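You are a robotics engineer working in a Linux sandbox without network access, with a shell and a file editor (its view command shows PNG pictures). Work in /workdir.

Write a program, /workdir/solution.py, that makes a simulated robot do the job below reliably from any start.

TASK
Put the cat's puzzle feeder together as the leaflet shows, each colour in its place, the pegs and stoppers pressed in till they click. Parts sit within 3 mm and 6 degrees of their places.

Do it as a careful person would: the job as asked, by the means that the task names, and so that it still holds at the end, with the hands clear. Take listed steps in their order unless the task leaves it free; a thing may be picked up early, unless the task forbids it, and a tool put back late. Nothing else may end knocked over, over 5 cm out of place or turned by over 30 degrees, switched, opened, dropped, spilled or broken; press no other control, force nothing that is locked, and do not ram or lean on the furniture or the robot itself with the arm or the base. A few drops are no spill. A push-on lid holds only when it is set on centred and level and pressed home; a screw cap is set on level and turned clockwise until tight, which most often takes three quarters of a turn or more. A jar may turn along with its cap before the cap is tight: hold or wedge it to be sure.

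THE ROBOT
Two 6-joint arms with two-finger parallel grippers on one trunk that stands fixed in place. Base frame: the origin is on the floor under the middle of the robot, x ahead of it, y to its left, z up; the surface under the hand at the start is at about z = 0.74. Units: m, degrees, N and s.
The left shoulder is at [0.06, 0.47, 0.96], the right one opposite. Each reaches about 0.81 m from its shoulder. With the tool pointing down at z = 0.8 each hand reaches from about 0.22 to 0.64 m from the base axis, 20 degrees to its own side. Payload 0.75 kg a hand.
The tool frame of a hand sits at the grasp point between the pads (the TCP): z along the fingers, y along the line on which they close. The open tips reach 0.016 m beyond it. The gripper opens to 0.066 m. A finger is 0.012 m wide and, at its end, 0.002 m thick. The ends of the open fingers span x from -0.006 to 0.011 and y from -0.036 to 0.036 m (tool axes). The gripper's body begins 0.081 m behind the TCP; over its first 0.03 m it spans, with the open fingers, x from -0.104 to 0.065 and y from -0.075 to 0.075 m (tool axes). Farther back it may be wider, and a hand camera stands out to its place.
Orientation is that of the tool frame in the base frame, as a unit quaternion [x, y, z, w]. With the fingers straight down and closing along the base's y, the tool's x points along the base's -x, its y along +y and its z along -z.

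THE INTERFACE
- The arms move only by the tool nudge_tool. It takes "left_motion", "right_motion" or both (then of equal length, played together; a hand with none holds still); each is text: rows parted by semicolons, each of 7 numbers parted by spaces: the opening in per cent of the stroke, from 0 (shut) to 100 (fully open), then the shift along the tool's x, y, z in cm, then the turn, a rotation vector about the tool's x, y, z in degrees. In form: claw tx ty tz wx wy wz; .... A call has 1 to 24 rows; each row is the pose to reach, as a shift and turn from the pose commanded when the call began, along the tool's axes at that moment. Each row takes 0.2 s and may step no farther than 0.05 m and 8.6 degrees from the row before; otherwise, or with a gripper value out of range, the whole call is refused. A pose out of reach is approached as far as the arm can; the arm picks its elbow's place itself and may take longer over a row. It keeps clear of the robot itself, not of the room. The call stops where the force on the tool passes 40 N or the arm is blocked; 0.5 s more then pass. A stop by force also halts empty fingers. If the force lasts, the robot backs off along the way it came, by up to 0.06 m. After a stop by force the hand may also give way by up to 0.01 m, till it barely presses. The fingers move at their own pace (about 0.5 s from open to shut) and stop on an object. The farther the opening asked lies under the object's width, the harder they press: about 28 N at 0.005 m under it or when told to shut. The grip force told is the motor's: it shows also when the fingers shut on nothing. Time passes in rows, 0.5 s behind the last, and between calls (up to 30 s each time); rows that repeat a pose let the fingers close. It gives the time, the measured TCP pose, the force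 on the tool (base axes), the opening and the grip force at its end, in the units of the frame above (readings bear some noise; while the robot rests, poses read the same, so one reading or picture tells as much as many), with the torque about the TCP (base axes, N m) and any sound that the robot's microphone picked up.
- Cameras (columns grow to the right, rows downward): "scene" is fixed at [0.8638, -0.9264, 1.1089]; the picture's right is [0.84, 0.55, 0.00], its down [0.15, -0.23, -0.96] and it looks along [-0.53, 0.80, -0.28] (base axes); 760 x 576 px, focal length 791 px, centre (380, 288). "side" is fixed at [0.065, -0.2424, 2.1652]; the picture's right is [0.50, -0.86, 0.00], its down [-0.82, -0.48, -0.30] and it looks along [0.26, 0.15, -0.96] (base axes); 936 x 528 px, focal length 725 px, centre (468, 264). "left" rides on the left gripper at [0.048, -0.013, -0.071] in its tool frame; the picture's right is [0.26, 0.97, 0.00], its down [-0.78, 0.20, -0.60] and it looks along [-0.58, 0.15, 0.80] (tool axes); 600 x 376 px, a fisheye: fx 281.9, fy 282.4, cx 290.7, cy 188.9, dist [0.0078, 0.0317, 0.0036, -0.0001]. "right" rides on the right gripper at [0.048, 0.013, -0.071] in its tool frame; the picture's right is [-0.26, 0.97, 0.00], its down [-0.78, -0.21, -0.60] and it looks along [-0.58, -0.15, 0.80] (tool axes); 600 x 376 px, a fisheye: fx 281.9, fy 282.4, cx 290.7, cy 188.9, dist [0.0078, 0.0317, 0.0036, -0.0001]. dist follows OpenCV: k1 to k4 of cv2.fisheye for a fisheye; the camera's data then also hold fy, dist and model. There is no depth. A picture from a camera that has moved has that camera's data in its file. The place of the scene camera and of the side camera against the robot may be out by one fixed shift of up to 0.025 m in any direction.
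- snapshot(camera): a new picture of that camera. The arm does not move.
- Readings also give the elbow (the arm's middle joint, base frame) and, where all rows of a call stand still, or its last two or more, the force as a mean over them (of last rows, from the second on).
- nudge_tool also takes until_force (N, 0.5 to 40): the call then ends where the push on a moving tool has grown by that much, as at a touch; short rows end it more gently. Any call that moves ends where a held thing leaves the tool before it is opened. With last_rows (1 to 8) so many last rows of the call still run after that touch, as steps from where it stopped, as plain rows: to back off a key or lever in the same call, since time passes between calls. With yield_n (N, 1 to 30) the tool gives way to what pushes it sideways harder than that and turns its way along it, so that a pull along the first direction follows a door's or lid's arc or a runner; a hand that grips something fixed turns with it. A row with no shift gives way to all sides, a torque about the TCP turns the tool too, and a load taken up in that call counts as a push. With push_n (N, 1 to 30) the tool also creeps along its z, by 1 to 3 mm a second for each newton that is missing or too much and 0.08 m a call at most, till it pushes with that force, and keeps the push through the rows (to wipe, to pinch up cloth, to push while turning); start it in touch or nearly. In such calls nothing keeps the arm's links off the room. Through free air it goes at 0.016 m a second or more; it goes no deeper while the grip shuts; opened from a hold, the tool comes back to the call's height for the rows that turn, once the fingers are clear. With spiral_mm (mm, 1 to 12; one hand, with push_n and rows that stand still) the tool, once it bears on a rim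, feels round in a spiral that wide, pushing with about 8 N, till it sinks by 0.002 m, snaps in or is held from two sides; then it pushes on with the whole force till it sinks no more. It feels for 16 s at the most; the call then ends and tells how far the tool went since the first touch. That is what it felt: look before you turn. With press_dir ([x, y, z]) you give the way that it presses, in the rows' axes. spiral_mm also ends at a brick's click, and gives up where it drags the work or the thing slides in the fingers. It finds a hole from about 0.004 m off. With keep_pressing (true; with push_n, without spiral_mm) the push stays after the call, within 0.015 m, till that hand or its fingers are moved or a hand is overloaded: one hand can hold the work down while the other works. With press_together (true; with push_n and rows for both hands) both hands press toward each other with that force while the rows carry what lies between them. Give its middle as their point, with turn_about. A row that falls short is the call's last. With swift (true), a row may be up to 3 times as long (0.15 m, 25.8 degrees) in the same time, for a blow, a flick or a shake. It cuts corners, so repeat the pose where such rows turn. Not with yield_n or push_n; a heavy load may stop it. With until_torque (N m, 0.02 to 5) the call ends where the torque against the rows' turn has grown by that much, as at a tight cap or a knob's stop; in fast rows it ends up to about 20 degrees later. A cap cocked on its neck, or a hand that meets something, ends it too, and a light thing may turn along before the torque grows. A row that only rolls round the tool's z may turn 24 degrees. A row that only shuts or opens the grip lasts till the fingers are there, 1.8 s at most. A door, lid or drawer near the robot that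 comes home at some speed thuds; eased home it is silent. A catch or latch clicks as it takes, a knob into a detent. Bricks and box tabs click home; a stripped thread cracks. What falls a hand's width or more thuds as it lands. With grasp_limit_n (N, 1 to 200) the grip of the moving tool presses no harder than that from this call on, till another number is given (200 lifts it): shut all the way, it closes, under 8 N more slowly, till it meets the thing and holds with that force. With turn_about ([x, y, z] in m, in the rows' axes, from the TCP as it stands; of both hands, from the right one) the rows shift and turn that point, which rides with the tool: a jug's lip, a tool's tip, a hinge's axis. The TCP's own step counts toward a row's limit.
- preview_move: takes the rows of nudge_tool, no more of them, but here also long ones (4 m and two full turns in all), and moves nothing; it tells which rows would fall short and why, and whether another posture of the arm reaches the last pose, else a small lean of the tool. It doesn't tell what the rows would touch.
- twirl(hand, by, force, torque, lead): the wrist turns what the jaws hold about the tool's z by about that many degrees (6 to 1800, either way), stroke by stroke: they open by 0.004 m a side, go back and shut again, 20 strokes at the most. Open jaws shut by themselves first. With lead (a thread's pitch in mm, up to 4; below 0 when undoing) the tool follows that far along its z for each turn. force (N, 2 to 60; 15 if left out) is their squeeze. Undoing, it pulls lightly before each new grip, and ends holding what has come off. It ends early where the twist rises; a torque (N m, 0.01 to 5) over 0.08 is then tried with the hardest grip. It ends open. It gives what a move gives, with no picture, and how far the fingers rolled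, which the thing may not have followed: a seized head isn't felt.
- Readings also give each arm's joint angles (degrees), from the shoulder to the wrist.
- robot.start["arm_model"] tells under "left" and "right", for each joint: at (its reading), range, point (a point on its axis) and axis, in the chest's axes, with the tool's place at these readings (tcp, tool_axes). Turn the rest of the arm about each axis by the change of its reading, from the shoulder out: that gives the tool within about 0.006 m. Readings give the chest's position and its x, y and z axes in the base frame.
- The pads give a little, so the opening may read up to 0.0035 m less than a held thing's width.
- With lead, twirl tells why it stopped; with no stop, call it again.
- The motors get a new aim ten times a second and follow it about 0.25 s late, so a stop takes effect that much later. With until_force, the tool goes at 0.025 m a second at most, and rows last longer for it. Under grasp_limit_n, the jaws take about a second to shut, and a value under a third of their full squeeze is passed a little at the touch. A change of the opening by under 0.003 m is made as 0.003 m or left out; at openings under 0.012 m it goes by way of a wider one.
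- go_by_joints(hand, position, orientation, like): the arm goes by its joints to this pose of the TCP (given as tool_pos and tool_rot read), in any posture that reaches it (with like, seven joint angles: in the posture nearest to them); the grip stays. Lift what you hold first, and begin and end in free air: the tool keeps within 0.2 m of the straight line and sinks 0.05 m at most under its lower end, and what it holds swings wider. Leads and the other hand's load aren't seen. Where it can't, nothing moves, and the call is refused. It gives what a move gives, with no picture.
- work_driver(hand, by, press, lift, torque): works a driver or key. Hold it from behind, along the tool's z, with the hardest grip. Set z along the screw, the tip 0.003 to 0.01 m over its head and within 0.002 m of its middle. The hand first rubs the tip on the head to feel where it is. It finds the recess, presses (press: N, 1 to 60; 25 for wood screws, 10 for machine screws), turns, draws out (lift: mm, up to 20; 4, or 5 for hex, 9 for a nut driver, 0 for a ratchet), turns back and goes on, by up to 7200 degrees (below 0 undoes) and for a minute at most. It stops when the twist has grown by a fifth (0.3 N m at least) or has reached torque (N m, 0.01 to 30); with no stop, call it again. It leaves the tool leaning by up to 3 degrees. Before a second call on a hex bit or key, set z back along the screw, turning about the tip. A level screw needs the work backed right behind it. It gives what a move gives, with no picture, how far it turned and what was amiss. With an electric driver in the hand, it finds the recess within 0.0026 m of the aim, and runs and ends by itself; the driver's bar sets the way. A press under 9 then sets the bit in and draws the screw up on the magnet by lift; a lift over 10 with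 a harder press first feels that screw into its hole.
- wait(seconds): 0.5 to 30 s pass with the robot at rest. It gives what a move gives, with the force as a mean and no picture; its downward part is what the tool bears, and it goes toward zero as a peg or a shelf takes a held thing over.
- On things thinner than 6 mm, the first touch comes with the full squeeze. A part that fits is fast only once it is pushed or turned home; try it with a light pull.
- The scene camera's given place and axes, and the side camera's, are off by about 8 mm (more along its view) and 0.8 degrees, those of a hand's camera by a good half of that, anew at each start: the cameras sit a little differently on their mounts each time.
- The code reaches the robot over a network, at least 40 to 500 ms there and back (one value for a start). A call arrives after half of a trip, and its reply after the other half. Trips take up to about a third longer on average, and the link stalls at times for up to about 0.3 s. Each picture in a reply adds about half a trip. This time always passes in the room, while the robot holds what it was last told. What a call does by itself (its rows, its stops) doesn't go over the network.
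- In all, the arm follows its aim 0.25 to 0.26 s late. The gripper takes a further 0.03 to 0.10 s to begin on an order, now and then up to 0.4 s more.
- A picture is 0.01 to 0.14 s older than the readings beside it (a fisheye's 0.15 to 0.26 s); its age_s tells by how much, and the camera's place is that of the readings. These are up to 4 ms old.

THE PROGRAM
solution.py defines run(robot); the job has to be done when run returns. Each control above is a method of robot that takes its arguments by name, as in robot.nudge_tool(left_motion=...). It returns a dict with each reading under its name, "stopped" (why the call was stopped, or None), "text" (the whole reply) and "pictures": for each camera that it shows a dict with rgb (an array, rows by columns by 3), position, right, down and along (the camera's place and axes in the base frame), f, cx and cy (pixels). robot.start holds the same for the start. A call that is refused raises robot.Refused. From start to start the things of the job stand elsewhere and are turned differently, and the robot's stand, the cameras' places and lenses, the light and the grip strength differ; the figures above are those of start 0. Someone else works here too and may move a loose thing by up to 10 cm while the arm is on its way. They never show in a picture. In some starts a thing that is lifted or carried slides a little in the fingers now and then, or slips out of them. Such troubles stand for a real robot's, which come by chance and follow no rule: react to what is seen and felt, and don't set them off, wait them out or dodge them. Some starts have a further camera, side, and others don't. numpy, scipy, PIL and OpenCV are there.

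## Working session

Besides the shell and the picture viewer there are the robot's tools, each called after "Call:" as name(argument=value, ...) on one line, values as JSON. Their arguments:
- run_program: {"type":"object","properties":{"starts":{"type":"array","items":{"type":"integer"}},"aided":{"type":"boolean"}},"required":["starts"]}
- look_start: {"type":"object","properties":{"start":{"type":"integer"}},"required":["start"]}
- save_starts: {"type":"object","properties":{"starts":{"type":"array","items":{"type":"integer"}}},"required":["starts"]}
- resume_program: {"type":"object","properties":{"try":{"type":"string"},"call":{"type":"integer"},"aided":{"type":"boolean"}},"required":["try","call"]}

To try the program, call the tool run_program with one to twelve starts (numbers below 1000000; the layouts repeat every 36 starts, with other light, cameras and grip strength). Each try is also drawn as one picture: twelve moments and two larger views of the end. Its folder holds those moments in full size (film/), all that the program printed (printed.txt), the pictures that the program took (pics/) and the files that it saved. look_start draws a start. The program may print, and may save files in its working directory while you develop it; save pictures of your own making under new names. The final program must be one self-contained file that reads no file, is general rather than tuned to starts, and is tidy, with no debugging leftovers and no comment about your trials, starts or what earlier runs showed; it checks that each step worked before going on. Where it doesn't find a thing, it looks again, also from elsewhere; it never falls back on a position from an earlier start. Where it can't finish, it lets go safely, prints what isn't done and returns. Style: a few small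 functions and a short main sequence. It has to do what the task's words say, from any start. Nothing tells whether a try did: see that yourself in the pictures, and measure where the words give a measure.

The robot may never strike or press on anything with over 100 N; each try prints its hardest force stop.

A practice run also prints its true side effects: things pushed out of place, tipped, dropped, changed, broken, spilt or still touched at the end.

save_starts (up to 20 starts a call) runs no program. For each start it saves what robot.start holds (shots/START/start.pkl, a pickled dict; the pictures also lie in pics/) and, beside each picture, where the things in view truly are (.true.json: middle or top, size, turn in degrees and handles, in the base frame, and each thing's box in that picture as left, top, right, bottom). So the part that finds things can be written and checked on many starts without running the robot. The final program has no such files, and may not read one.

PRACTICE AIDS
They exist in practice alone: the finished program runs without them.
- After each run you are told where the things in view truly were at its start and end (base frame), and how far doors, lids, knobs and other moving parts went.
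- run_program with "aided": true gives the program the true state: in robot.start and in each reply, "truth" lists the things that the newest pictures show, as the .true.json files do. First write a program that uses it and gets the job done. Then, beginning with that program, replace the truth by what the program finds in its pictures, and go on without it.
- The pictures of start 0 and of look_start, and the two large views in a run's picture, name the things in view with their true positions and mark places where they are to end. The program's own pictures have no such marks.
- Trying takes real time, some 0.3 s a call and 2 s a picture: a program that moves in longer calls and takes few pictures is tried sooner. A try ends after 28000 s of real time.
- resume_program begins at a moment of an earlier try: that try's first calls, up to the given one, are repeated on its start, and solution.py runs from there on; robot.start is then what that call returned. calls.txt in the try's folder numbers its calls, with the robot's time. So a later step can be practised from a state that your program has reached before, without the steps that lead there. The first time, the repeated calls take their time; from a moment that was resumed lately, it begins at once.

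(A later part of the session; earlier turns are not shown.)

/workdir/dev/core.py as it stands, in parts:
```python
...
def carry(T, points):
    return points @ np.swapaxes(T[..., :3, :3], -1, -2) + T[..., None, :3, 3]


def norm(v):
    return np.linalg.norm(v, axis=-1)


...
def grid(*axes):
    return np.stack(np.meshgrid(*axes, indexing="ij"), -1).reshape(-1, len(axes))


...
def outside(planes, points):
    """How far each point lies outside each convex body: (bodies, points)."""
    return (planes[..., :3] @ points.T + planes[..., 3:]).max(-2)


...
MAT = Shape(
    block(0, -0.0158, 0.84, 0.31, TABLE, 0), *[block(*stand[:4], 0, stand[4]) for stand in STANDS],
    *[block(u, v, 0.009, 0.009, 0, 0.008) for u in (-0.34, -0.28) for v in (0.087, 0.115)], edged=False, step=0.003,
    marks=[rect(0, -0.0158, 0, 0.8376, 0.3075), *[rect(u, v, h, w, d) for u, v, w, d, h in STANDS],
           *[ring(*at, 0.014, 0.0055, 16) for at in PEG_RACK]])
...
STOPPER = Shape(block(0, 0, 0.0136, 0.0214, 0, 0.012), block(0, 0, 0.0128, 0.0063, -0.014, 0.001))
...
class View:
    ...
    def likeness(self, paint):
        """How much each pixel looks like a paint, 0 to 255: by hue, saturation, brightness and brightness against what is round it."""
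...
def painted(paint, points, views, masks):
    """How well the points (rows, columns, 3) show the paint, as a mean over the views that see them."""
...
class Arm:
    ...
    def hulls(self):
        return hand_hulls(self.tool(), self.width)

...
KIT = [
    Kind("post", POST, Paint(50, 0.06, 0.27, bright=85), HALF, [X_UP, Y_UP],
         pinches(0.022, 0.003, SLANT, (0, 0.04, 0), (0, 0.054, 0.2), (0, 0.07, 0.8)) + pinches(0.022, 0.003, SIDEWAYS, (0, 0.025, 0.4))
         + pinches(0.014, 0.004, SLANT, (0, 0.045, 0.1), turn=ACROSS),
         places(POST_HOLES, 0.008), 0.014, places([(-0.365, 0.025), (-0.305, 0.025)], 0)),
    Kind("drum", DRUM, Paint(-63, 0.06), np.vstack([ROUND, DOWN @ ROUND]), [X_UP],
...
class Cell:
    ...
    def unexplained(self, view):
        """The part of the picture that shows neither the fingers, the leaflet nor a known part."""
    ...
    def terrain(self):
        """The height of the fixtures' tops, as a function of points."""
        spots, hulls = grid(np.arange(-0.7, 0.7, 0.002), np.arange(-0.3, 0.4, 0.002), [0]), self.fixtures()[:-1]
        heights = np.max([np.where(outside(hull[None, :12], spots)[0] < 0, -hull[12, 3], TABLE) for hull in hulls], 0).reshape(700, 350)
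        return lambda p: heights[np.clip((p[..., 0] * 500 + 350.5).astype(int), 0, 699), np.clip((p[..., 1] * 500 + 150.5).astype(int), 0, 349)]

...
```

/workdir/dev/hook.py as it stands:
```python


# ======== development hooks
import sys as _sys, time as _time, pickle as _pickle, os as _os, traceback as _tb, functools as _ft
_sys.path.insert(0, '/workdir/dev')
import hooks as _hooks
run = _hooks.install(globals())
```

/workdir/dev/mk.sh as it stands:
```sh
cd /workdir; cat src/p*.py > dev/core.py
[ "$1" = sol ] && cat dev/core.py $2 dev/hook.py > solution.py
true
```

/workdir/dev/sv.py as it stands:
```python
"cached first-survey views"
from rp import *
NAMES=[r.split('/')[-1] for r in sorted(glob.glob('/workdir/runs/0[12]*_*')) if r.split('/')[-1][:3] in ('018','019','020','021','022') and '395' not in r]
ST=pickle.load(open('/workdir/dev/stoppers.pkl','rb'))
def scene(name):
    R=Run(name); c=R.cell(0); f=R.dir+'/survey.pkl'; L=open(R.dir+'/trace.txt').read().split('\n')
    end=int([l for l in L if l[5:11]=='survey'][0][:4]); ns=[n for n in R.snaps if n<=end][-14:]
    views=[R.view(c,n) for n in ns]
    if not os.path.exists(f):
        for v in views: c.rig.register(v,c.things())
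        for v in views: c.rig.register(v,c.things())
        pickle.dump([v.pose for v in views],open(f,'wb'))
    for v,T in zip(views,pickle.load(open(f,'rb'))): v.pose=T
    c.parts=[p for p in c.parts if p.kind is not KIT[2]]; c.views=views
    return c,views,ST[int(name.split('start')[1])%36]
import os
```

```bash
cd /workdir; cat src/p7_route.py src/p8_work.py | head -c 29500
```

```text
# ---------------------------------------------------------------- planning

BERTH, HARD = np.array([0, 0, 0, 0.0025]), 10


@dataclass
class Leg:
    """One hand's share of a move: where it takes the part and, for a hand-over, where it then holds it out."""
    arm: Arm
    grasp: Grasp
    tool: np.ndarray
    opening: float
    offer: np.ndarray = None


@dataclass(eq=False)
class Stop:
    """A pose of a part, which it enters from that height above. rest is the cost of getting from there to the goal."""
    pose: np.ndarray
    entry: float = 0.0
    rest: float = 100.0
    goal: object = None

    def rate(self, arms, kind, grasps, hulls, only=None):
        """Works out what it costs each arm to hold the part here by each grasp."""
        self.arms, self.grasps = arms, grasps
        self.ways = {arm: stances(arm, kind, self.pose, grasps, hulls, self.entry > 0) for arm in arms if only in (None, arm)}
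        self.cost = np.array([self.ways[arm][0] if arm in self.ways else np.full(len(grasps), np.inf) for arm in arms])
        if self.entry:
            self.cost += [1 + (self.pose @ grasp.pose)[2, :3] @ SIGHT for grasp in grasps]
        return self

    def leg(self, index):
        i, k = np.unravel_index(index, self.cost.shape)
        _, tools, openings = self.ways[self.arms[i]]
        return Leg(self.arms[i], self.grasps[k], tools[k], openings[k])


def clear_spots(cell, part):
    """Spots with room for the part: before each arm, between them, and on the base away from its holes."""
    spots, base = grid(np.arange(-0.52, 0.53, 0.01), np.arange(-0.14, 0.18, 0.01), [0]), cell.rig.base
    spots[:, 2] = cell.terrain()(spots)
    on_base, rims = spots[:, 2] == DECK, np.vstack([carry(base, BASE.points), MAT.points])
    room = np.minimum(KDTree(rims[:, :2]).query(spots[:, :2])[0] + 0.008 * (spots[:, 2] <= 0),
                      outside(np.vstack([MAT.hulls[1:], cell.things(part)])[:, :12], spots).min(0))
    worth = np.minimum(room - part.kind.shape.radius, 0.05) * 5 - 9 * (room < 0.9 * part.kind.shape.radius + 0.004)
    wishes = carry(cell.rig.robot, np.array([[x, y, MAT_HEIGHT] for x, y in ((0.45, -0.4), (0.4, 0), (0.45, 0.4), (0.38, 0))]))
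    return [spots[np.argmax(worth - norm(spots - wish) - 20 * (on_base != (i == 3)))] for i, wish in enumerate(wishes)]


def grounded(shape, T, low=np.inf):
    """The pose T, moved so that the shape stands over the origin and nothing, nor the height low, is under it."""
    return shift(-min(low, carry(T, shape.corners)[:, 2].min()) * Z - carry(T, shape.middle[None])[0] * [1, 1, 0]) @ T


def spare_stops(cell, part):
    """Where the part may be put down for a while: in a free rack or on a clear spot."""
    kind, things = part.kind, cell.things(part)
    stops = [Stop(T, kind.entry) for T in kind.racks if (outside(things, carry(T, kind.shape.samples)) > 0).all()]
    for spot, up in product(clear_spots(cell, part), kind.ups[:2 if kind.turns is HALF else 1]):
        stops += [Stop(T) for T in shift(spot) @ ROUND[::24 if up is UP else 3] @ grounded(kind.shape, up)]
    return stops


def last_resorts(cell, arm):
    """Stops at which the hand can lay its part down, however that lies in the fingers."""
    hanging = grounded(arm.held.kind.shape, aim(0 * Z, 0, 15) @ arm.grip, -0.02)
    return [Stop(T, rest=200) for spot in clear_spots(cell, arm.held) for T in shift(spot) @ ROUND[::3] @ hanging]


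def rough_grasps(cell, part, hulls):
    """The best few shallow or skewed grasps, which only serve to get the part out of a tight spot."""
    skews = grid([0], [0], [0, -0.0025], [-0.3, 0, 0.3], [0], [-0.35, 0, 0.35])
    grasps = [Grasp(grasp.pose @ shift(TIP) @ twist(skew) @ shift(-TIP), grasp.width + 0.006 * norm(skew), grasp.cost + 2 + 3 * norm(skew), np.inf)
              for grasp in part.kind.grasps for skew in skews]
    cost = Stop(part.pose).rate(cell.arms, part.kind, grasps, hulls).cost.min(0)
    return [grasps[i] for i in np.argsort(cost)[:12] if np.isfinite(cost[i])]


def chart(cell, part, goal, grasps, hulls):
    """The goal and the spare stops, rated, each with its cost to the goal."""
    stops = [Stop(cell.rig.base @ goal, part.kind.entry, 0, goal)] + spare_stops(cell, part)
    for stop in stops:
        stop.rate(cell.arms, part.kind, grasps, hulls)
    stops[0].cost += [grasp.risk for grasp in grasps]
    for stop in stops[1:] * 2:
        stop.rest = min(stop.rest, 2 + min((stop.cost + after.cost).min() + after.rest for after in stops))
    return stops


def hand_overs(cell, kind, here, onward, hulls):
    """Ways to pass the part to the other hand: their cost and their legs."""
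    firm = np.where([grasp.rough for grasp in here.grasps], np.inf, here.cost)
    count = np.isfinite(firm).sum()
    for index in np.argsort(firm, axis=None)[:count:1 + count // 40]:
        first = here.leg(index)
        for lean, roll in product((45, 70), range(-135, 180, 45)):
            offer = cell.rig.robot @ aim((0.42, 0, MAT_HEIGHT + 0.16), -75 * first.arm.side, lean, roll)
            cost = firm.flat[index] + strain(first.arm.joints(offer)) + 3
            if np.isfinite(cost):
                both = np.vstack([hulls, hand_hulls(offer, first.grasp.width) - BERTH])
                air = Stop(offer @ inv(first.grasp.pose)).rate(cell.arms, kind, here.grasps, both, cell.other(first.arm))
                total = cost + air.cost + np.where([grasp.rough for grasp in here.grasps], np.inf, onward)
                if np.isfinite(total).any():
                    yield total.min(), [replace(first, offer=offer), air.leg(total.argmin())]


def choose(cell, parts, goal, doubt):
    """The part that is easiest to bring to the goal; one that lies on the base comes first."""
    def effort(part):
        here, end = (Stop(T).rate(cell.arms, part.kind, part.kind.grasps, cell.obstacles(part)).cost for T in (part.pose, cell.rig.base @ goal))
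        on_base = outside(BASE.bounds(cell.rig.base)[:, :12], part.centre[None])[0, 0] < 0
        return min((here + end + [grasp.risk for grasp in part.kind.grasps]).min(), 6) + min(here.min(), 12) + 2 * doubt * RNG.exponential() - 50 * on_base
    return min(parts, key=effort)


def holds(cell, part, hulls, doubt=0):
    """The part's stop, rated for its own grasps and, if these are poor, for rough ones too."""
    here = Stop(part.pose).rate(cell.arms, part.kind, part.kind.grasps, hulls)
    if here.cost.min() + doubt > 4:
        here.rate(cell.arms, part.kind, part.kind.grasps + rough_grasps(cell, part, hulls), hulls)
    return here


def obstacles_at_step(cell, part):
    """What will be in the way when the part's turn comes."""
    step = KIT.index(part.kind)
    built = [kind.shape.bounds(cell.rig.base @ goal) for kind in KIT[:step] for goal in kind.goals]
    return np.vstack([cell.obstacles(*[other for other in cell.parts if other.goal is None and other.kind in KIT[:step + 1]]), *built])


def trapped(cell, part):
    """Whether the part will be hard to take when its turn comes, or much harder than now."""
    later = holds(cell, part, obstacles_at_step(cell, part)).cost.min()
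    return later > HARD or later > 5 and later > holds(cell, part, cell.obstacles(part)).cost.min() + 2


def plan(cell, part, goal, doubt, aside=False):
    """The legs of the part's next move and the stops that it may go to. With doubt, other grasps get their turn."""
    hulls = cell.obstacles(part)
    here = holds(cell, part, hulls, doubt)
    here.cost += doubt * RNG.exponential(size=here.cost.shape)
    end, *spares = chart(cell, part, goal, here.grasps, hulls)
    stops = spares if aside else [end, *spares]
    onward = np.min([np.minimum(stop.cost + stop.rest, 30) for stop in stops], 0)
    ways = [((here.cost + onward).min(), [here.leg(np.argmin(here.cost + onward))])]
    if ways[0][0] > 7:
        ways += hand_overs(cell, part.kind, here, onward, hulls)
    cost, legs = min(ways, key=lambda way: way[0])
    if np.isinf(cost):
        raise Trouble(f"no way to take the {part.kind.name}")
    end.rest = legs[-1].grasp.risk
    return legs, stops


# ---------------------------------------------------------------- finding

SEARCH_ORDER = [KIT[i] for i in (0, 5, 1, 7, 8, 9, 3, 4, 6, 2)]


def zigzag(us, vs):
    return [(u, v) for i, u in enumerate(us) for v in vs[::(-1) ** i]]


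SURVEYS = [(zigzag((-0.13, -0.38), (-0.14, -0.03, 0.08)) + zigzag((0.13, 0.38), (0.08, -0.03, -0.14)), 0.28, 90),
           (zigzag((-0.47, -0.27), (-0.12, 0.12)) + [(0, -0.14), (0, 0.14)] + zigzag((0.27, 0.47), (0.12, -0.12)), 0.22, 45),
           (zigzag((-0.52, -0.34, -0.16), (-0.08, 0.18)) + zigzag((0.16, 0.34, 0.52), (0.18, -0.08)), 0.22, 135)]


def survey(cell, spots, distance, heading=90):
    """Looks at the spots in turn and adds the missing parts that show."""
    for spot in spots:
        view = cell.look_at(np.array([*spot[:2], 0]), distance, heading)
        cell.views = cell.views[-40:] + ([view] if view else [])
    for view in cell.views:
        cell.rig.register(view, cell.things())
    if not cell.parts:
        cell.find_leaflet()
        for arm in cell.arms:
            cell.balance(arm)
    cell.hints = []
    for kind in filter(cell.lacks, SEARCH_ORDER):
        cell.search(kind, cell.views)
        for view in cell.views:
            view.maps.pop(kind.paint, None)


def hunt(cell, enough):
    """Looks round the place where a part was lost and then, till there is enough, all over and closely at faint finds."""
    if cell.lost_at is not None:
        near, cell.lost_at = cell.lost_at, None
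        survey(cell, [near - 0.03 * Y, near + 0.05 * Y], 0.24)
    for spots, distance, heading in SURVEYS:
        if not enough():
            survey(cell, spots, distance, heading)
        if cell.hints and not enough():
            survey(cell, cell.hints[:6], 0.17, 180 - heading)
    for part in [part for part in cell.parts if part.score < SURE]:
        make_sure(cell, part)


def offset(kind, A, B):
    """How far apart (m) and how far turned (degrees) two poses of a part are, but for its symmetry."""
    turn = Rotation.from_matrix((inv(A) @ B @ kind.turns)[:, :3, :3]).magnitude().min()
    tilt = np.arccos(min(1, abs(A[:3, 2] @ B[:3, 2]) if len(kind.turns) > len(ROUND) else A[:3, 2] @ B[:3, 2]))
    return norm(carry(A, kind.shape.middle[None]) - carry(B, kind.shape.middle[None]))[0], (turn if kind.turns is HALF else tilt) / DEG


def within(kind, A, B, far, turned):
    return np.less(offset(kind, A, B), (far, turned)).all()


def laid_flat(cell, kind, T):
    """The pose in which a part would rest squarely on what is under it, if T is near to one."""
    homes = [home for home in cell.homes(kind) if within(kind, home, T, 0.003, 6)]
    ups = np.vstack([Z, -Z, X, -X, Y, -Y] if kind.turns is HALF else [Z, -Z, unit(T[2, :3] * [1, 1, 0])]) @ T[:3, :3].T
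    lean, middle = np.cross(ups[ups[:, 2].argmax()], Z), shift(carry(T, kind.shape.middle[None])[0])
    flat = middle @ twist([0, 0, 0, *lean]) @ inv(middle) @ T
    rim = carry(flat, kind.shape.points)
    rise = homes[0][2, 3] - flat[2, 3] if homes else (cell.terrain()(rim) - rim[:, 2]).max()
    return shift(rise * Z) @ flat if norm(lean) < 0.4 and abs(rise) < 0.004 else None


def recheck(cell, part, views):
    """The best fit of a resting part in fresh views, at its pose or at others near it."""
    kind = part.kind
    cell.parts.remove(part)
    best = cell.weigh(kind, part.pose, views, (2, 2, 1, 50, 50, 70), (3.5, 2.5, 1.5))
    if best.score < 0.75:
        masks = [cell.unexplained(view) for view in views]
        others = [cell.weigh(kind, T, views) for T in cell.guesses(kind, part.centre, views, masks, cell.terrain())]
        best = max([best] + cell.apart(others),
                   key=lambda one: (one.score + 0.08 * (one is best)) / (1 + spill(kind.paint, kind.shape, one.pose, views, masks)))
    flat = laid_flat(cell, kind, best.pose)
    if flat is not None:
        flat = cell.weigh(kind, flat, views, (1, 1, 0.08, 1.5, 1.5, 30), ())
        best = flat if flat.score > best.score - 0.08 else best
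    cell.parts.append(part)
    return best


def make_sure(cell, part, view=None, least=LIKELY, leeway=(0.008, 20)):
    """Rechecks a part in this view and, if it shows faintly or elsewhere there, from two more sides.
    Returns whether it lies as expected. One that doesn't show is forgotten."""
    def expected(find):
        return within(part.kind, part.pose, find.pose, *leeway)

    views, finds = [], [recheck(cell, part, [view])] if view else []
    if not (finds and finds[0].score > LIKELY and expected(finds[0])):
        views = [view for view in (cell.look_at(part.centre, 0.17, heading) for heading in (45, 135)) if view]
        finds += [recheck(cell, part, views)] if views else []
    best = max(finds, key=lambda one: one.score + 0.15 * (expected(one) and one.score > least), default=part)
    if best.score < min(least, part.least):
        forget(cell, part, views)
        raise Trouble(f"the {part.kind.name} isn't where it was")
    in_place, part.pose, part.score = expected(best), best.pose, SURE
    return in_place


def forget(cell, part, views=()):
    cell.parts.remove(part)
    cell.views, cell.lost_at = list(views), part.centre
    cell.blanks.append(part.centre)


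# ---------------------------------------------------------------- handling

def check_hold(cell, arm, wary=False):
    """Measures how the held part lies in the fingers: near to how it was taken, unless it has plainly slid.
    A wary check, or a poor match of a long part, also tries whether it has sunk or swung far between them."""
    def measure(T, sigma, blurs=(2.5, 1.5), trust=0.1):
        T, found = fit_pose(kind.shape, T, [bare], np.array(sigma) * 1e-3, tips, lambda _: fingers, blurs=blurs, gap=0.008, trust=trust)
        return found.share, inv(tool) @ T

    if arm.width < 0.002:
        raise Trouble(f"the {arm.held.kind.name} slipped out")
    view, kind, planes = cell.watch(arm), arm.held.kind, faces(FINGER[0]) @ shift(-arm.width / 2 * Y)
    bare, tool, fingers = View(view.picture, arm, False), view.pose @ inv(arm.mount), np.array([planes, planes * [1, -1, 1, 1]]) @ arm.mount
    bare.pose, tips, before, plane = view.pose, tool @ shift(TIP), tool @ arm.first_grip, SQUARE @ tool[:3, [0, 2, 1]].T
    near, arm.grip = measure(before, (0.7, 0.3, 0.7, 15, 20, 15))
    share, slid = measure(before, (3, 0.5, 3, 40, 150, 40), (6, 4, 2.5, 1.5), 0.02)
    if near < 0.7 and wary or near < 0.5 and kind.shape.radius > 0.035:
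        swings = shift(0.002 * plane) @ (tips @ spin(1, np.arange(-45, 46, 3) * DEG) @ inv(tips) @ before)[:, None]
        sunk = shift(np.outer([0.004, 0.008, 0.012], tool[:3, [0, 2]] @ -tool[2, [0, 2]])) @ before
        far = [measure(T, (1.5, 0.3, 1.5, 15, 50, 15)) for T in (*sunk, *likeliest(kind, swings, plane, [view], [view.clear]))]
        share, slid = max([(share, slid)] + [one for one in far if one[0] > 0.65], key=lambda one: one[0])
    if share > max(near + 0.1, 0.65 if wary else 0.35):
        arm.grip = arm.first_grip = slid


def follow_part(part, before, tool):
    """The tool's pose for a part that turned out to lie a little otherwise; round parts don't turn it about their axis."""
    middle = shift(part.kind.shape.middle)
    step = untwist(inv(before @ middle) @ part.pose @ middle)
    step[5] *= part.kind.turns is HALF
    return before @ middle @ twist(step) @ inv(before @ middle) @ tool


def close_on(part, leg, tool):
    """Goes in from the stand-off and shuts the fingers. Returns whether they hold the part."""
    arm = leg.arm
    arm.creep(tool @ shift(-0.012 * Z))
    arm.step(tool)
    arm.squeeze(0)
    arm.grip = arm.first_grip = shift(-(inv(arm.tool()) @ tool @ shift(TIP))[1, 3] * Y) @ inv(arm.tool()) @ part.pose
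    if abs(arm.width + 0.001 - leg.grasp.width) < (0.007 if leg.grasp.rough else 0.003) and arm.width > 0.002:
        return True
    arm.let_go(leg.opening)
    return False


def take(cell, part, leg):
    arm, before = leg.arm, part.pose
    stand_off = arm.joints(leg.tool @ shift(-BACK * Z))
    cell.use(arm)
    cell.travel(arm, stand_off, leg.opening)
    in_place = make_sure(cell, part, cell.watch(arm))
    tool = follow_part(part, before, leg.tool)
    if not in_place or gaps(tool[None], np.vstack(hand(leg.opening)), cell.obstacles(part)).min() < -0.0045:
        raise Trouble(f"the {part.kind.name} lies otherwise")
    cell.use(arm)
    if norm(arm.tool()[:3, 3] - arm.tool(stand_off)[:3, 3]) > 0.015:
        cell.travel(arm, stand_off, leg.opening)
        cell.watch(arm)
    if not close_on(part, leg, tool):
        forget(cell, part)
        raise Trouble(f"the fingers missed the {part.kind.name}")
    arm.held, cell.views = part, []
    arm.glide(shift(LIFT * Z) @ arm.tool())
    check_hold(cell, arm)


def pass_on(cell, part, first, second):
    giver, taker, kind = first.arm, second.arm, part.kind
    cell.travel(giver, giver.joints(first.offer))
    check_hold(cell, giver)
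    hulls = np.vstack([cell.obstacles(part), giver.hulls() - BERTH / 2])
    air = Stop(part.pose).rate([taker], kind, [second.grasp], hulls)
    if np.isinf(air.cost).all():
        raise Trouble(f"the {kind.name} can't be passed on")
    second = air.leg(0)
    cell.travel(taker, taker.joints(second.tool @ shift(-BACK * Z)), second.opening)
    view, before = cell.look(taker), part.pose
    part.pose = fit_pose(kind.shape, before, [view], np.array([2, 2, 2, 20, 20, 20]) * 1e-3, shift(part.centre),
                         lambda view: giver.hulls() @ view.pose, blurs=(5, 3.5, 2.5, 1.5), gap=0.008, trust=0.1)[0]
    if not close_on(part, second, follow_part(part, before, second.tool)):
        raise Trouble(f"the other hand missed the {kind.name}")
    taker.held = part
    giver.let_go(first.opening)
    cell.park(giver)
    check_hold(cell, taker)


class Placing:
    """Brings a held part to the best of the stops that its grip allows."""

    def __init__(self, cell, arm, stops):
        kind, hulls = arm.held.kind, cell.obstacles(arm.held)
        stops = [stop.rate([arm], kind, [Grasp(inv(arm.grip), arm.width + 0.002)], hulls) for stop in stops + last_resorts(cell, arm)]
        self.cell, self.arm, self.stop = cell, arm, min(stops, key=lambda stop: stop.cost.min() + stop.rest)
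        if np.isinf(self.stop.cost).all():
            raise Trouble(f"the {kind.name} can't be put down")
        self.leg, depth = self.stop.leg(0), kind.shape.corners @ self.stop.pose[2, :3]
        self.turn, self.foot = inv(self.stop.pose) @ self.leg.tool @ arm.grip, kind.shape.corners[depth < depth.min() + 0.0015].mean(0)
        self.foot = carry(inv(self.turn), self.foot[None])

    def target(self):
        return (self.stop.pose if self.stop.goal is None else self.cell.rig.base @ self.stop.goal) @ self.turn

    def tool(self, height):
        """The tool's pose with the part this high over its place."""
        return shift(height * Z) @ self.target() @ inv(self.arm.grip)

    def height(self):
        return (carry(self.arm.tool() @ self.arm.grip, self.foot) - carry(self.target(), self.foot))[0, 2]

    def is_in(self):
        return self.height() < 0.45 * self.stop.entry

    def press(self, height, forces, done, aside=np.eye(4)):
        """Presses ever harder till it is done. A push aims only a little lower, or the soft arm would swerve."""
        for force in forces:
            if not done():
                level = max(height, self.height() - 0.003) if force else height
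                self.arm.step(aside @ self.tool(level), force, carry(self.arm.grip, self.foot)[0])

    def enter(self, attempt):
        """Lines the part up and lowers it into its hole. Later attempts aim a little aside, or feel for the hole."""
        arm, entry = self.arm, self.stop.entry
        aside = shift(RNG.normal(size=3) * [1, 1, 0] * (0.0006 if attempt > 1 else 0))
        arm.creep(self.tool(entry + 0.009))
        check_hold(self.cell, arm, attempt > 1)
        arm.creep(aside @ self.tool(entry + 0.003))
        arm.step(aside @ self.tool(entry - 0.006))
        self.cell.rig.jolt(2e-4)
        if attempt > 1 and self.height() > entry + 0.004:
            raise Trouble(f"something is in the {arm.held.kind.name}'s way")
        if attempt in (3, 5, 7) and self.height() > entry - 0.003:
            arm.seek()
            self.cell.rig.jolt(0.0015)
        if self.height() < entry - arm.held.kind.lead:
            self.press(-0.001, (4, 8, 13) if arm.held.kind.clicks else (0, 6, 10), self.is_in)
        return self.is_in()

    def click(self):
        """Presses till it clicks, at need again a little to either side."""
        def done():
            return self.cell.link.latched or self.height() < -0.005

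        for side in (0, 0.0012, -0.0012):
            aside = shift(side * self.target()[:3, 0])
            if side and not done():
                self.arm.step(aside @ self.tool(0.006))
            self.press(0, (8, 13, 18, 24), done, aside)

    def lower(self):
        arm, kind, entry = self.arm, self.arm.held.kind, self.stop.entry
        self.cell.travel(arm, arm.joints(self.tool(entry + 0.025)))
        check_hold(self.cell, arm)
        if not entry:
            arm.creep(self.tool(0.008))
        elif not any(map(self.enter, range(8))):
            raise Trouble(f"the {kind.name} won't go in")
        if kind.clicks and self.stop.goal is not None:
            self.click()
        else:
            self.press(-0.001, (0, 3) if entry else (0,), lambda: self.height() < 0.0015)
        arm.anchor()


def push_home(cell, part, goal):
    """Presses a part in from above with the shut fingertips. Returns whether it has clicked."""
    top = (0, part.kind.shape.corners[:, 2].max(), 0)
    pokes = pinches(0, 0, STEEP, top) + pinches(0, 0, STEEP, top, turn=ACROSS)
    stop = Stop(cell.rig.base @ goal, part.kind.entry).rate(cell.arms, part.kind, pokes, cell.obstacles(part))
    if np.isfinite(stop.cost).any():
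        leg = stop.leg(stop.cost.argmin())
        cell.use(leg.arm)
        cell.travel(leg.arm, leg.arm.joints(shift(0.035 * Z) @ leg.tool), 0)
        cell.watch(leg.arm)
        leg.arm.creep(shift(0.012 * Z) @ leg.tool)
        for force in (0, 8, 14, 20, 26):
            if not cell.link.latched:
                leg.arm.step(leg.tool, force)
        leg.arm.glide(shift(LIFT * Z) @ leg.tool)
    return cell.link.latched


def put(cell, arm, stops):
    """Puts the held part at one of the stops and checks it there: by its click, or else by sight."""
    part, kind, link, placing = arm.held, arm.held.kind, cell.link, Placing(cell, arm, stops)
    goal, link.latched = placing.stop.goal, False
    try:
        placing.lower()
    except Trouble:
        if not (link.latched and placing.is_in()):
            raise
    part.pose, part.goal = placing.target(), goal if link.latched else None
    arm.let_go(placing.leg.opening)
    if goal is not None and link.latched:
        return
    leeway = (1, 180) if goal is None else (0.01, 10) if kind.clicks else np.array([0.0025, 5]) * (1 + 0.3 * min(part.fittings, 2))
    part.goal, part.fittings = None, part.fittings + (goal is not None)
    if make_sure(cell, part, cell.watch(arm), FAINT if placing.stop.entry else LIKELY, leeway) and goal is not None:
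        part.goal = goal if not kind.clicks or push_home(cell, part, goal) else None


def recover(cell):
    """After trouble: backs both hands off, finds a moved base again and puts down what is still held."""
    for arm in sorted(cell.arms, key=lambda arm: arm.held is not None):
        hulls, part = cell.obstacles(arm.held), arm.held
        if part and arm.width < 0.002:
            arm.held = None
            forget(cell, part)
        if arm.held and part.centre[2] < 0.13:
            arm.glide(shift(0.025 * Z) @ arm.tool())
        elif not arm.held and gaps(arm.tool()[None], np.vstack(hand(arm.width)), hulls).min() < 0.015:
            arm.let_go(max(arm.opening, arm.width + 0.008))
    if cell.stray:
        cell.find_base()
    for arm in cell.arms:
        if arm.held:
            check_hold(cell, arm, True)
            put(cell, arm, chart(cell, arm.held, arm.held.kind.goals[0], arm.held.kind.grasps, cell.obstacles(arm.held))[1:])


def move(cell, part, goal, doubt, aside=False):
    legs, stops = plan(cell, part, goal, doubt, aside)
    take(cell, part, legs[0])
    if legs[1:]:
        pass_on(cell, part, *legs)
    put(cell, legs[-1].arm, stops)


def persist(cell, action, done, tries=20):
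    """Repeats an action, with more doubt after each trouble, till it is done. Raises the last trouble if it never is."""
    trouble, troubles = None, 0
    for _ in range(tries):
        try:
            if trouble:
                recover(cell)
            trouble = None
            if not done():
                action(min(0.4 * troubles, 2))
        except Trouble as new:
            trouble, troubles = new, troubles + 1
        if done() and not trouble:
            return
    raise trouble or Trouble("it didn't stay in place")


# ---------------------------------------------------------------- the job

def take_stock(cell):
    """Finds the parts, and puts aside those that would be out of reach by the time of their step."""
    def stuck():
        return [part for part in cell.parts if trapped(cell, part)]

    def settled():
        return cell.parts and cell.lost_at is None and min(part.score for part in cell.parts) >= SURE and not stuck()

    def advance(doubt):
        hunt(cell, lambda: cell.parts and doubt > 0.5 or not any(map(cell.lacks, KIT)))
        for part in RNG.permutation(stuck())[:1]:
            move(cell, part, part.kind.goals[0], doubt, True)

    persist(cell, lambda _: cell.orient(), lambda: cell.leaflet is not None, 3)
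    with suppress(Trouble):
        persist(cell, advance, settled, 12)


def fit_part(cell, kind, goal):
    """Brings a part of the kind to the goal, at need by way of other stops."""
    def advance(doubt):
        hunt(cell, lambda: cell.loose(kind))
        if not cell.loose(kind):
            cell.search(kind, cell.views, FAINT + 0.05)
        if not cell.loose(kind):
            raise Trouble(f"no {kind.name} was found")
        move(cell, choose(cell, cell.loose(kind), goal, doubt), goal, doubt)
    persist(cell, advance, lambda: any(part.goal is goal for part in cell.parts))


def hardest_first(cell, goals):
    shoulders = carry(cell.rig.robot, np.array([[0.06, 0.47, 0.96], [0.06, -0.47, 0.96]]))
    return sorted(goals, key=lambda goal: -norm(shoulders - (cell.rig.base @ goal)[:3, 3]).min())


def assemble(cell):
    for kind in KIT:
        for goal in hardest_first(cell, kind.goals):
            fit_part(cell, kind, goal)


def inspect(cell):
    """Looks once more at the fences and the covers, which only rest in their places. One that has left it counts as loose."""
    for word in ("fence", "cover"):
        parts = [part for part in cell.parts if part.kind.name.endswith(word)]
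        view = cell.look_at(np.mean([part.centre for part in parts], 0), 0.19)
        for part in parts if view and not cell.stray else []:
            goal, part.goal = part.goal, None
            with suppress(Trouble):
                part.goal = goal if make_sure(cell, part, view, FAINT, (0.004, 12)) else None


def clear_hands(cell):
    """Puts down what is still held and takes both hands away."""
    with suppress(Trouble):
        recover(cell)
    for arm in cell.arms:
        with suppress(Trouble):
            cell.park(arm)


def run(robot):
    cell = Cell(robot)
    try:
        take_stock(cell)
        assemble(cell)
        inspect(cell)
        assemble(cell)
    except Trouble as trouble:
        fitted = [part.kind for part in cell.parts if part.goal is not None]
        print(f"Stopped: {trouble}. Not done:", ", ".join(kind.name for kind in KIT if fitted.count(kind) < len(kind.goals)))
    clear_hands(cell)
```

```bash
cd /workdir; cat src/p7_route.py src/p8_work.py | tail -c +29501; cat dev/rp.py
```

```text
"Helpers to revisit a logged run."
from tools import *
import pickle, hooks, core
class Dead:
    def __init__(s,start): s.start=start
class Run:
    def __init__(s,name):
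        s.dir=glob.glob('/workdir/runs/'+name)[0]; s.L=load(s.dir+'/log.pkl'); s.saves=sorted(glob.glob(s.dir+'/v/*.pkl'))
        s.snaps=[n for n,(m,k,r) in enumerate(s.L) if m=='snapshot']; s.files=sorted(f for f in glob.glob(s.dir+'/pics/*.png') if not f.split('/')[-1].startswith('000'))
        s.files.sort(key=lambda f:int(f.split('/')[-1].split('_')[0]))
    def picture(s,n):
        m,k,r=s.L[n]; p=dict(r['pictures'][k['camera']]); f=s.files[s.snaps.index(n)]; assert k['camera'] in f; p['rgb']=cv2.imread(f)[...,::-1].copy(); return p
    def readings(s,n):
        r={}
        for m,k,x in s.L[max(0,n-6):n+1]: r.update(x)
        return r
    def cell(s,n,after=False):
        F=[f for f in s.saves if int(f.split('/')[-1][:4])<=n] or s.saves[:1]
        c=Cell(Dead(s.L[0][2])); hooks.restore(core.__dict__,c,s.saves[min(len(F),len(s.saves)-1)] if after else F[-1]); c.link.readings=s.readings(n); return c
    def view(s,c,n):
        c.link.readings=s.readings(n); arm=[a for a in c.arms if a.name==s.L[n][1]['camera']][0]; return View(s.picture(n),arm)
```

```bash
cd /workdir/dev; export OMP_NUM_THREADS=1 OPENBLAS_NUM_THREADS=1; sh mk.sh; time python d5.py
```

```text
[('fe', False), ('fe', False), ('fe', False), ('re', False), ('ye', False), ('bl', False), ('ta', False), ('ta', False)] 19
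[338, 311, 267, 294]
  weigh [-196.   20.    4.] [0.1 0.9 0.4] 0.15 [12.   6.   3.6  9.9] [53.2 56.  35.9 22.7] [311, 338, 321, 296]
[] []
real	0m5.236s
user	0m4.996s
sys	0m0.176s
```

View /workdir/pics/a.png

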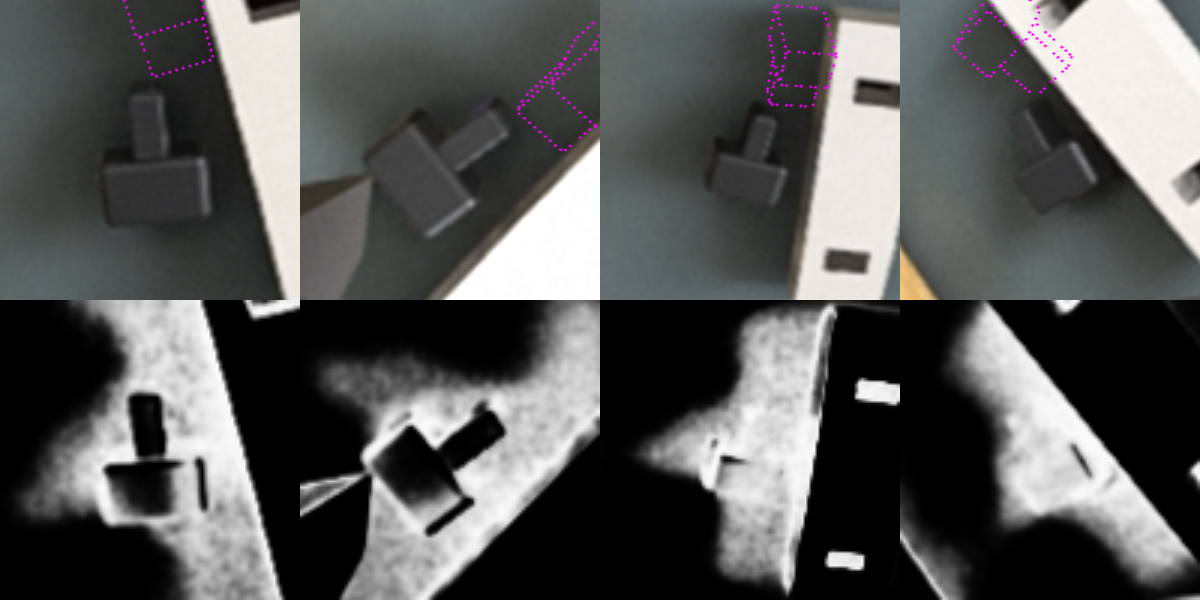

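```bash
cd /workdir/dev; cat > d8.py <<'E'
from sv import *
def cues(v):
    r,g,b=cv2.split(cv2.GaussianBlur(v.rgb*v.arm.gains.astype(np.float32),(0,0),1.5)); light=r+g+b
    return light,(r+b-2*g)/(light+30),(r-b)/(light+30)
S=lambda m:.5+.5*np.tanh(m)
def magenta(v):
    light,m,rb=cues(v); return S((m+.005)/.01)*S((.06-m)/.02)*S((.06-abs(rb+.01))/.02)*S((300-light)/30)
def local(v):
    light,m,rb=cues(v); ok=S((.07-abs(m))/.02)*S((.1-abs(rb))/.02)*S((400-light)/30)*v.clear
    d=m-cv2.blur(m*ok,(61,61))/(cv2.blur(ok,(61,61))+1e-3)
    return S((d-.01)/.01)*S((.06-m)/.02)*S((.06-abs(rb+.01))/.02)*S((300-light)/30)
def corner(v):
    light,m,rb=cues(v); dark=S((.07-abs(m))/.02)*S((.09-abs(rb))/.02)*S((330-light)/30)
    dark=cv2.erode(dark,np.ones((5,5)))
    du,dv=(cv2.Sobel(v.tones,cv2.CV_32F,*o)/64 for o in ((1,0),(0,1)))
    uu,uv,vv=(cv2.transform(a,np.ones((1,3))) for a in (du*du,du*dv,dv*dv)); w=dark*v.clear/(np.sqrt(uu+vv)+15)**2
    uu,uv,vv=(cv2.GaussianBlur(a*w,(0,0),5) for a in (uu,uv,vv))
    lo=(uu+vv-np.sqrt((uu-vv)**2+4*uv*uv))/2
    return np.clip(lo*15,0,1)
def old(v): return v.likeness(KIT[2].paint)/255
FS=[old,magenta,local,corner]
def heats(c,views):
    kind=KIT[2]; ground=c.terrain(); masks={v:c.unexplained(v) for v in views}
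    spots = grid(np.linspace(-0.62, 0.62, 310), np.arange(-0.2, 0.38, 0.004), [0]).reshape(310, -1, 3)
    spots[..., 2] = ground(spots) + np.ptp(kind.shape.corners, axis=0).min() / 2
    rack=(outside(MAT.hulls[1:, :12], spots.reshape(-1, 3)) < 0.004).any(0).reshape(spots.shape[:2]); out=[]
    for f in FS:
        for v in views: v.maps[f]=(255*f(v)).astype(np.uint8)
        heat, blur = painted(f, spots, views, masks.values()), kind.shape.radius / 0.016
        heat[rack]*=.4
        heat = cv2.GaussianBlur(heat, (0, 0), blur) - 1.3 * cv2.GaussianBlur(heat, (0, 0), 3 * blur)
        peaks = (heat == cv2.dilate(heat, np.ones((5, 5)))) & (heat > 0.01)
        o=np.argsort(-heat[peaks]); out.append((spots[peaks][o],heat[peaks][o]))
    return out
def rank(pk,p):
    d=norm((pk[0]-p)[:,:2]); i=np.flatnonzero(d<.009)
    return '%3d %2.0fmm %.2f'%(i[0],d[i[0]]*1e3,pk[1][i[0]]) if len(i) else '  -          '
if __name__=='__main__':
  for name in NAMES[int(sys.argv[1])::2]:
    c,views,Ts=scene(name); H=heats(c,views)
    for T in Ts:
        p=carry(T,STOPPER.middle[None])[0]; print(name[-3:],' | '.join(rank(h,p) for h in H),flush=True)
E
export OMP_NUM_THREADS=1 OPENBLAS_NUM_THREADS=1; (python d8.py 0 > /tmp/a0.txt 2>&1 & python d8.py 1 > /tmp/a1.txt 2>&1; wait); cat /tmp/a0.txt /tmp/a1.txt
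```

```text
253   1  6mm 0.31 |   0  4mm 0.34 |   0  4mm 0.34 |   -          
253   0  6mm 0.32 |   5  8mm 0.19 |   1  8mm 0.18 |   -          
257   -           |   1  5mm 0.33 |   1  5mm 0.33 |   0  8mm 0.20
257   -           |   0  8mm 0.33 |   0  8mm 0.36 |   -          
272   4  4mm 0.29 |   1  4mm 0.34 |   1  4mm 0.32 |  16  4mm 0.07
272   0  2mm 0.36 |   0  2mm 0.39 |   0  2mm 0.37 |   -          
276   0  8mm 0.29 |   0  6mm 0.35 |   0  6mm 0.33 |   -          
276   6  6mm 0.27 |   1  1mm 0.28 |   1  1mm 0.28 |   0  3mm 0.22
282   1  5mm 0.34 |   1  5mm 0.34 |   1  5mm 0.36 |   -          
282   0  6mm 0.35 |   0  4mm 0.35 |   0  4mm 0.37 |   1  8mm 0.19
292   0  6mm 0.32 |   0  6mm 0.30 |   0  7mm 0.32 |   0  6mm 0.34
292   1  4mm 0.27 |  10  7mm 0.11 |  58  7mm 0.03 |  54  3mm 0.03
295   0  7mm 0.31 |   1  5mm 0.32 |   1  5mm 0.34 |   -          
295   1  3mm 0.29 |   0  4mm 0.34 |   0  7mm 0.38 |   0  7mm 0.25
298   0  6mm 0.29 |   0  1mm 0.30 |   0  5mm 0.31 |   4  8mm 0.13
298   1  6mm 0.24 |   2  6mm 0.21 |   1  3mm 0.22 |   -          
300   1  3mm 0.34 |   0  6mm 0.31 |   0  6mm 0.36 |   -          
300   0  4mm 0.41 |   1  4mm 0.28 |   8  6mm 0.08 |  76  6mm 0.01
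302   0  6mm 0.31 |   0  6mm 0.39 |   0  6mm 0.40 |   -          
302  18  2mm 0.18 |   8  6mm 0.26 |   1  6mm 0.26 |  72  7mm 0.02
306   1  5mm 0.35 |   -           |   -           |   -          
306   0  2mm 0.41 |   1  5mm 0.34 |   1  5mm 0.34 |  22  5mm 0.06
309   -           |   0  4mm 0.41 |   1  4mm 0.34 |   4  7mm 0.12
309   1  6mm 0.31 |   1  5mm 0.37 |   0  5mm 0.38 |   0  5mm 0.25
313   6  6mm 0.26 |   1  6mm 0.33 |   1  6mm 0.34 |   -          
313   0  4mm 0.38 |   0  4mm 0.39 |   0  4mm 0.40 |   -          
315   0  6mm 0.36 |   0  6mm 0.38 |   1  6mm 0.33 |   -          
315   1  5mm 0.24 |   1  6mm 0.33 |   0  6mm 0.34 |   1  4mm 0.19
319   5  0mm 0.25 |   0  4mm 0.31 |   0  4mm 0.33 |   0  5mm 0.23
325   3  6mm 0.28 |   0  4mm 0.33 |   0  4mm 0.32 |   -          
325   0  8mm 0.33 |   -           |   -           |  57  8mm 0.02
339   0  9mm 0.43 |   1  9mm 0.30 |   1  9mm 0.30 |  53  9mm 0.02
339   1  5mm 0.35 |   0  6mm 0.39 |   0  6mm 0.38 |   -          
348   0  6mm 0.31 |   0  6mm 0.34 |   0  6mm 0.34 |   -          
348   -           |   1  5mm 0.28 |   1  5mm 0.27 |   5  8mm 0.14
356   5  3mm 0.23 |   1  2mm 0.21 |   1  2mm 0.24 |   3  6mm 0.16
356   -           |   0  6mm 0.33 |   0  3mm 0.40 |   -          
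358   1  5mm 0.34 |   0  3mm 0.38 |   0  3mm 0.38 |   0  5mm 0.28
358   0  8mm 0.35 |   -           |   -           |   -          
360   -           |   1  8mm 0.32 |   1  8mm 0.35 |   5  8mm 0.17
360   0  5mm 0.36 |   0  2mm 0.38 |   0  2mm 0.39 |   -          
363   0  3mm 0.41 |   1  3mm 0.34 |   0  3mm 0.40 |   9  3mm 0.11
363   1  6mm 0.32 |   0  2mm 0.34 |   1  5mm 0.35 |   0  2mm 0.30
374   0  6mm 0.34 |   0  6mm 0.40 |   0  6mm 0.40 |   -          
374   5  6mm 0.26 |   1  3mm 0.35 |   1  3mm 0.35 |  75  4mm 0.02
376   3  7mm 0.30 |   1  7mm 0.31 |   1  7mm 0.30 |   3  7mm 0.18
376   0  7mm 0.34 |   0  4mm 0.36 |   0  4mm 0.37 |   0  4mm 0.26
390   1  5mm 0.30 |   1  8mm 0.31 |   0  5mm 0.32 |   -          
390   -           |   -           |   1  4mm 0.31 |   9  8mm 0.13
254   1  5mm 0.30 |   1  5mm 0.36 |   0  5mm 0.38 |   -          
254   0  7mm 0.33 |   0  7mm 0.37 |   1  7mm 0.37 |   7  3mm 0.15
267   0  9mm 0.39 |   0  9mm 0.36 |   0  9mm 0.36 |   -          
267   4  5mm 0.28 |   1  6mm 0.35 |   1  6mm 0.35 |   -          
274   3  8mm 0.27 |   1  2mm 0.31 |   1  5mm 0.30 |   0  8mm 0.18
274   -           |   0  6mm 0.31 |   0  6mm 0.33 |   -          
280   0  3mm 0.40 |   0  3mm 0.35 |   0  3mm 0.37 |  37  8mm 0.03
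280   -           |   1  8mm 0.22 |   1  8mm 0.34 |   -          
287   1  5mm 0.34 |   1  5mm 0.34 |   1  5mm 0.36 |   -          
287   0  7mm 0.35 |   0  7mm 0.38 |   0  7mm 0.39 |   -          
294   1  5mm 0.33 |   1  6mm 0.31 |   1  6mm 0.34 |   0  4mm 0.31
294   0  8mm 0.34 |   0  3mm 0.34 |   0  3mm 0.36 |   -          
297   1  8mm 0.35 |   1  8mm 0.33 |   0  5mm 0.32 |   -          
297   0  8mm 0.40 |   0  8mm 0.39 |   1  4mm 0.17 |  12  5mm 0.11
299   1  4mm 0.29 |   0  4mm 0.32 |   -           |   4  5mm 0.20
299   -           |   1  2mm 0.30 |   1  2mm 0.30 |   3  3mm 0.21
301   0  7mm 0.33 |   0  4mm 0.38 |   0  4mm 0.41 |   -          
301   -           |   1  5mm 0.31 |   1  5mm 0.36 |   -          
305   0  8mm 0.34 |   0  8mm 0.22 |   0  5mm 0.39 |   3  8mm 0.15
305   1  9mm 0.32 |   5  6mm 0.15 |   1  6mm 0.35 |   -          
307   -           |   0  5mm 0.40 |   0  6mm 0.41 |   -          
307   1  4mm 0.34 |   1  4mm 0.26 |   1  4mm 0.19 |  34  7mm 0.05
311   -           |   -           |   1  6mm 0.31 |   8  5mm 0.11
311   0  4mm 0.33 |   0  4mm 0.36 |   0  5mm 0.34 |   0  1mm 0.20
314  11  9mm 0.23 |   1  4mm 0.27 |   1  4mm 0.35 |   -          
314   0  1mm 0.41 |   0  4mm 0.33 |   0  4mm 0.38 |   0  1mm 0.27
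317   0  8mm 0.34 |   0  3mm 0.35 |   0  3mm 0.38 |   -          
317   1  6mm 0.31 |   1  6mm 0.32 |   2  6mm 0.13 |  17  2mm 0.08
338   0  2mm 0.34 |   0  6mm 0.41 |   0  6mm 0.41 |   -          
338   -           |   1  3mm 0.32 |   1  3mm 0.31 |  69  4mm 0.02
329   0  7mm 0.36 |   0  5mm 0.33 |   0  5mm 0.38 |   -          
329   1  9mm 0.30 |   1  4mm 0.32 |   1  8mm 0.36 |   -          
344   1  4mm 0.32 |   1  4mm 0.29 |   1  4mm 0.27 |  30  4mm 0.06
344   0  2mm 0.43 |   0  2mm 0.37 |   0  2mm 0.32 |  53  2mm 0.03
352   0  3mm 0.44 |   0  3mm 0.42 |   0  3mm 0.43 |  35  8mm 0.03
352   1  8mm 0.39 |   1  8mm 0.27 |   1  8mm 0.37 |   -          
357   1  8mm 0.31 |   8  2mm 0.17 |   0  5mm 0.36 |   -          
357   0  3mm 0.40 |   0  5mm 0.30 |   1  5mm 0.14 |   6  3mm 0.13
359   0  5mm 0.35 |   1  5mm 0.37 |   1  5mm 0.38 |   -          
359   1  7mm 0.31 |   0  7mm 0.39 |   -           |   -          
362   1  5mm 0.34 |   1  5mm 0.23 |   0  5mm 0.39 |   0  5mm 0.29
362   0  7mm 0.37 |   0  9mm 0.30 |   1  7mm 0.37 |   -          
368   0  5mm 0.39 |   0  5mm 0.40 |   0  5mm 0.42 |   0  2mm 0.29
368   -           |   1  5mm 0.34 |   1  5mm 0.35 |   2  8mm 0.20
375   0  9mm 0.41 |   1  9mm 0.36 |   1  9mm 0.35 |  60  9mm 0.02
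375   1  6mm 0.33 |   0  4mm 0.38 |   0  6mm 0.37 |   -          
382  13  6mm 0.23 |   1  5mm 0.27 |   1  5mm 0.28 |   5  8mm 0.17
382   -           |   0  5mm 0.35 |   0  5mm 0.36 |   -          
```

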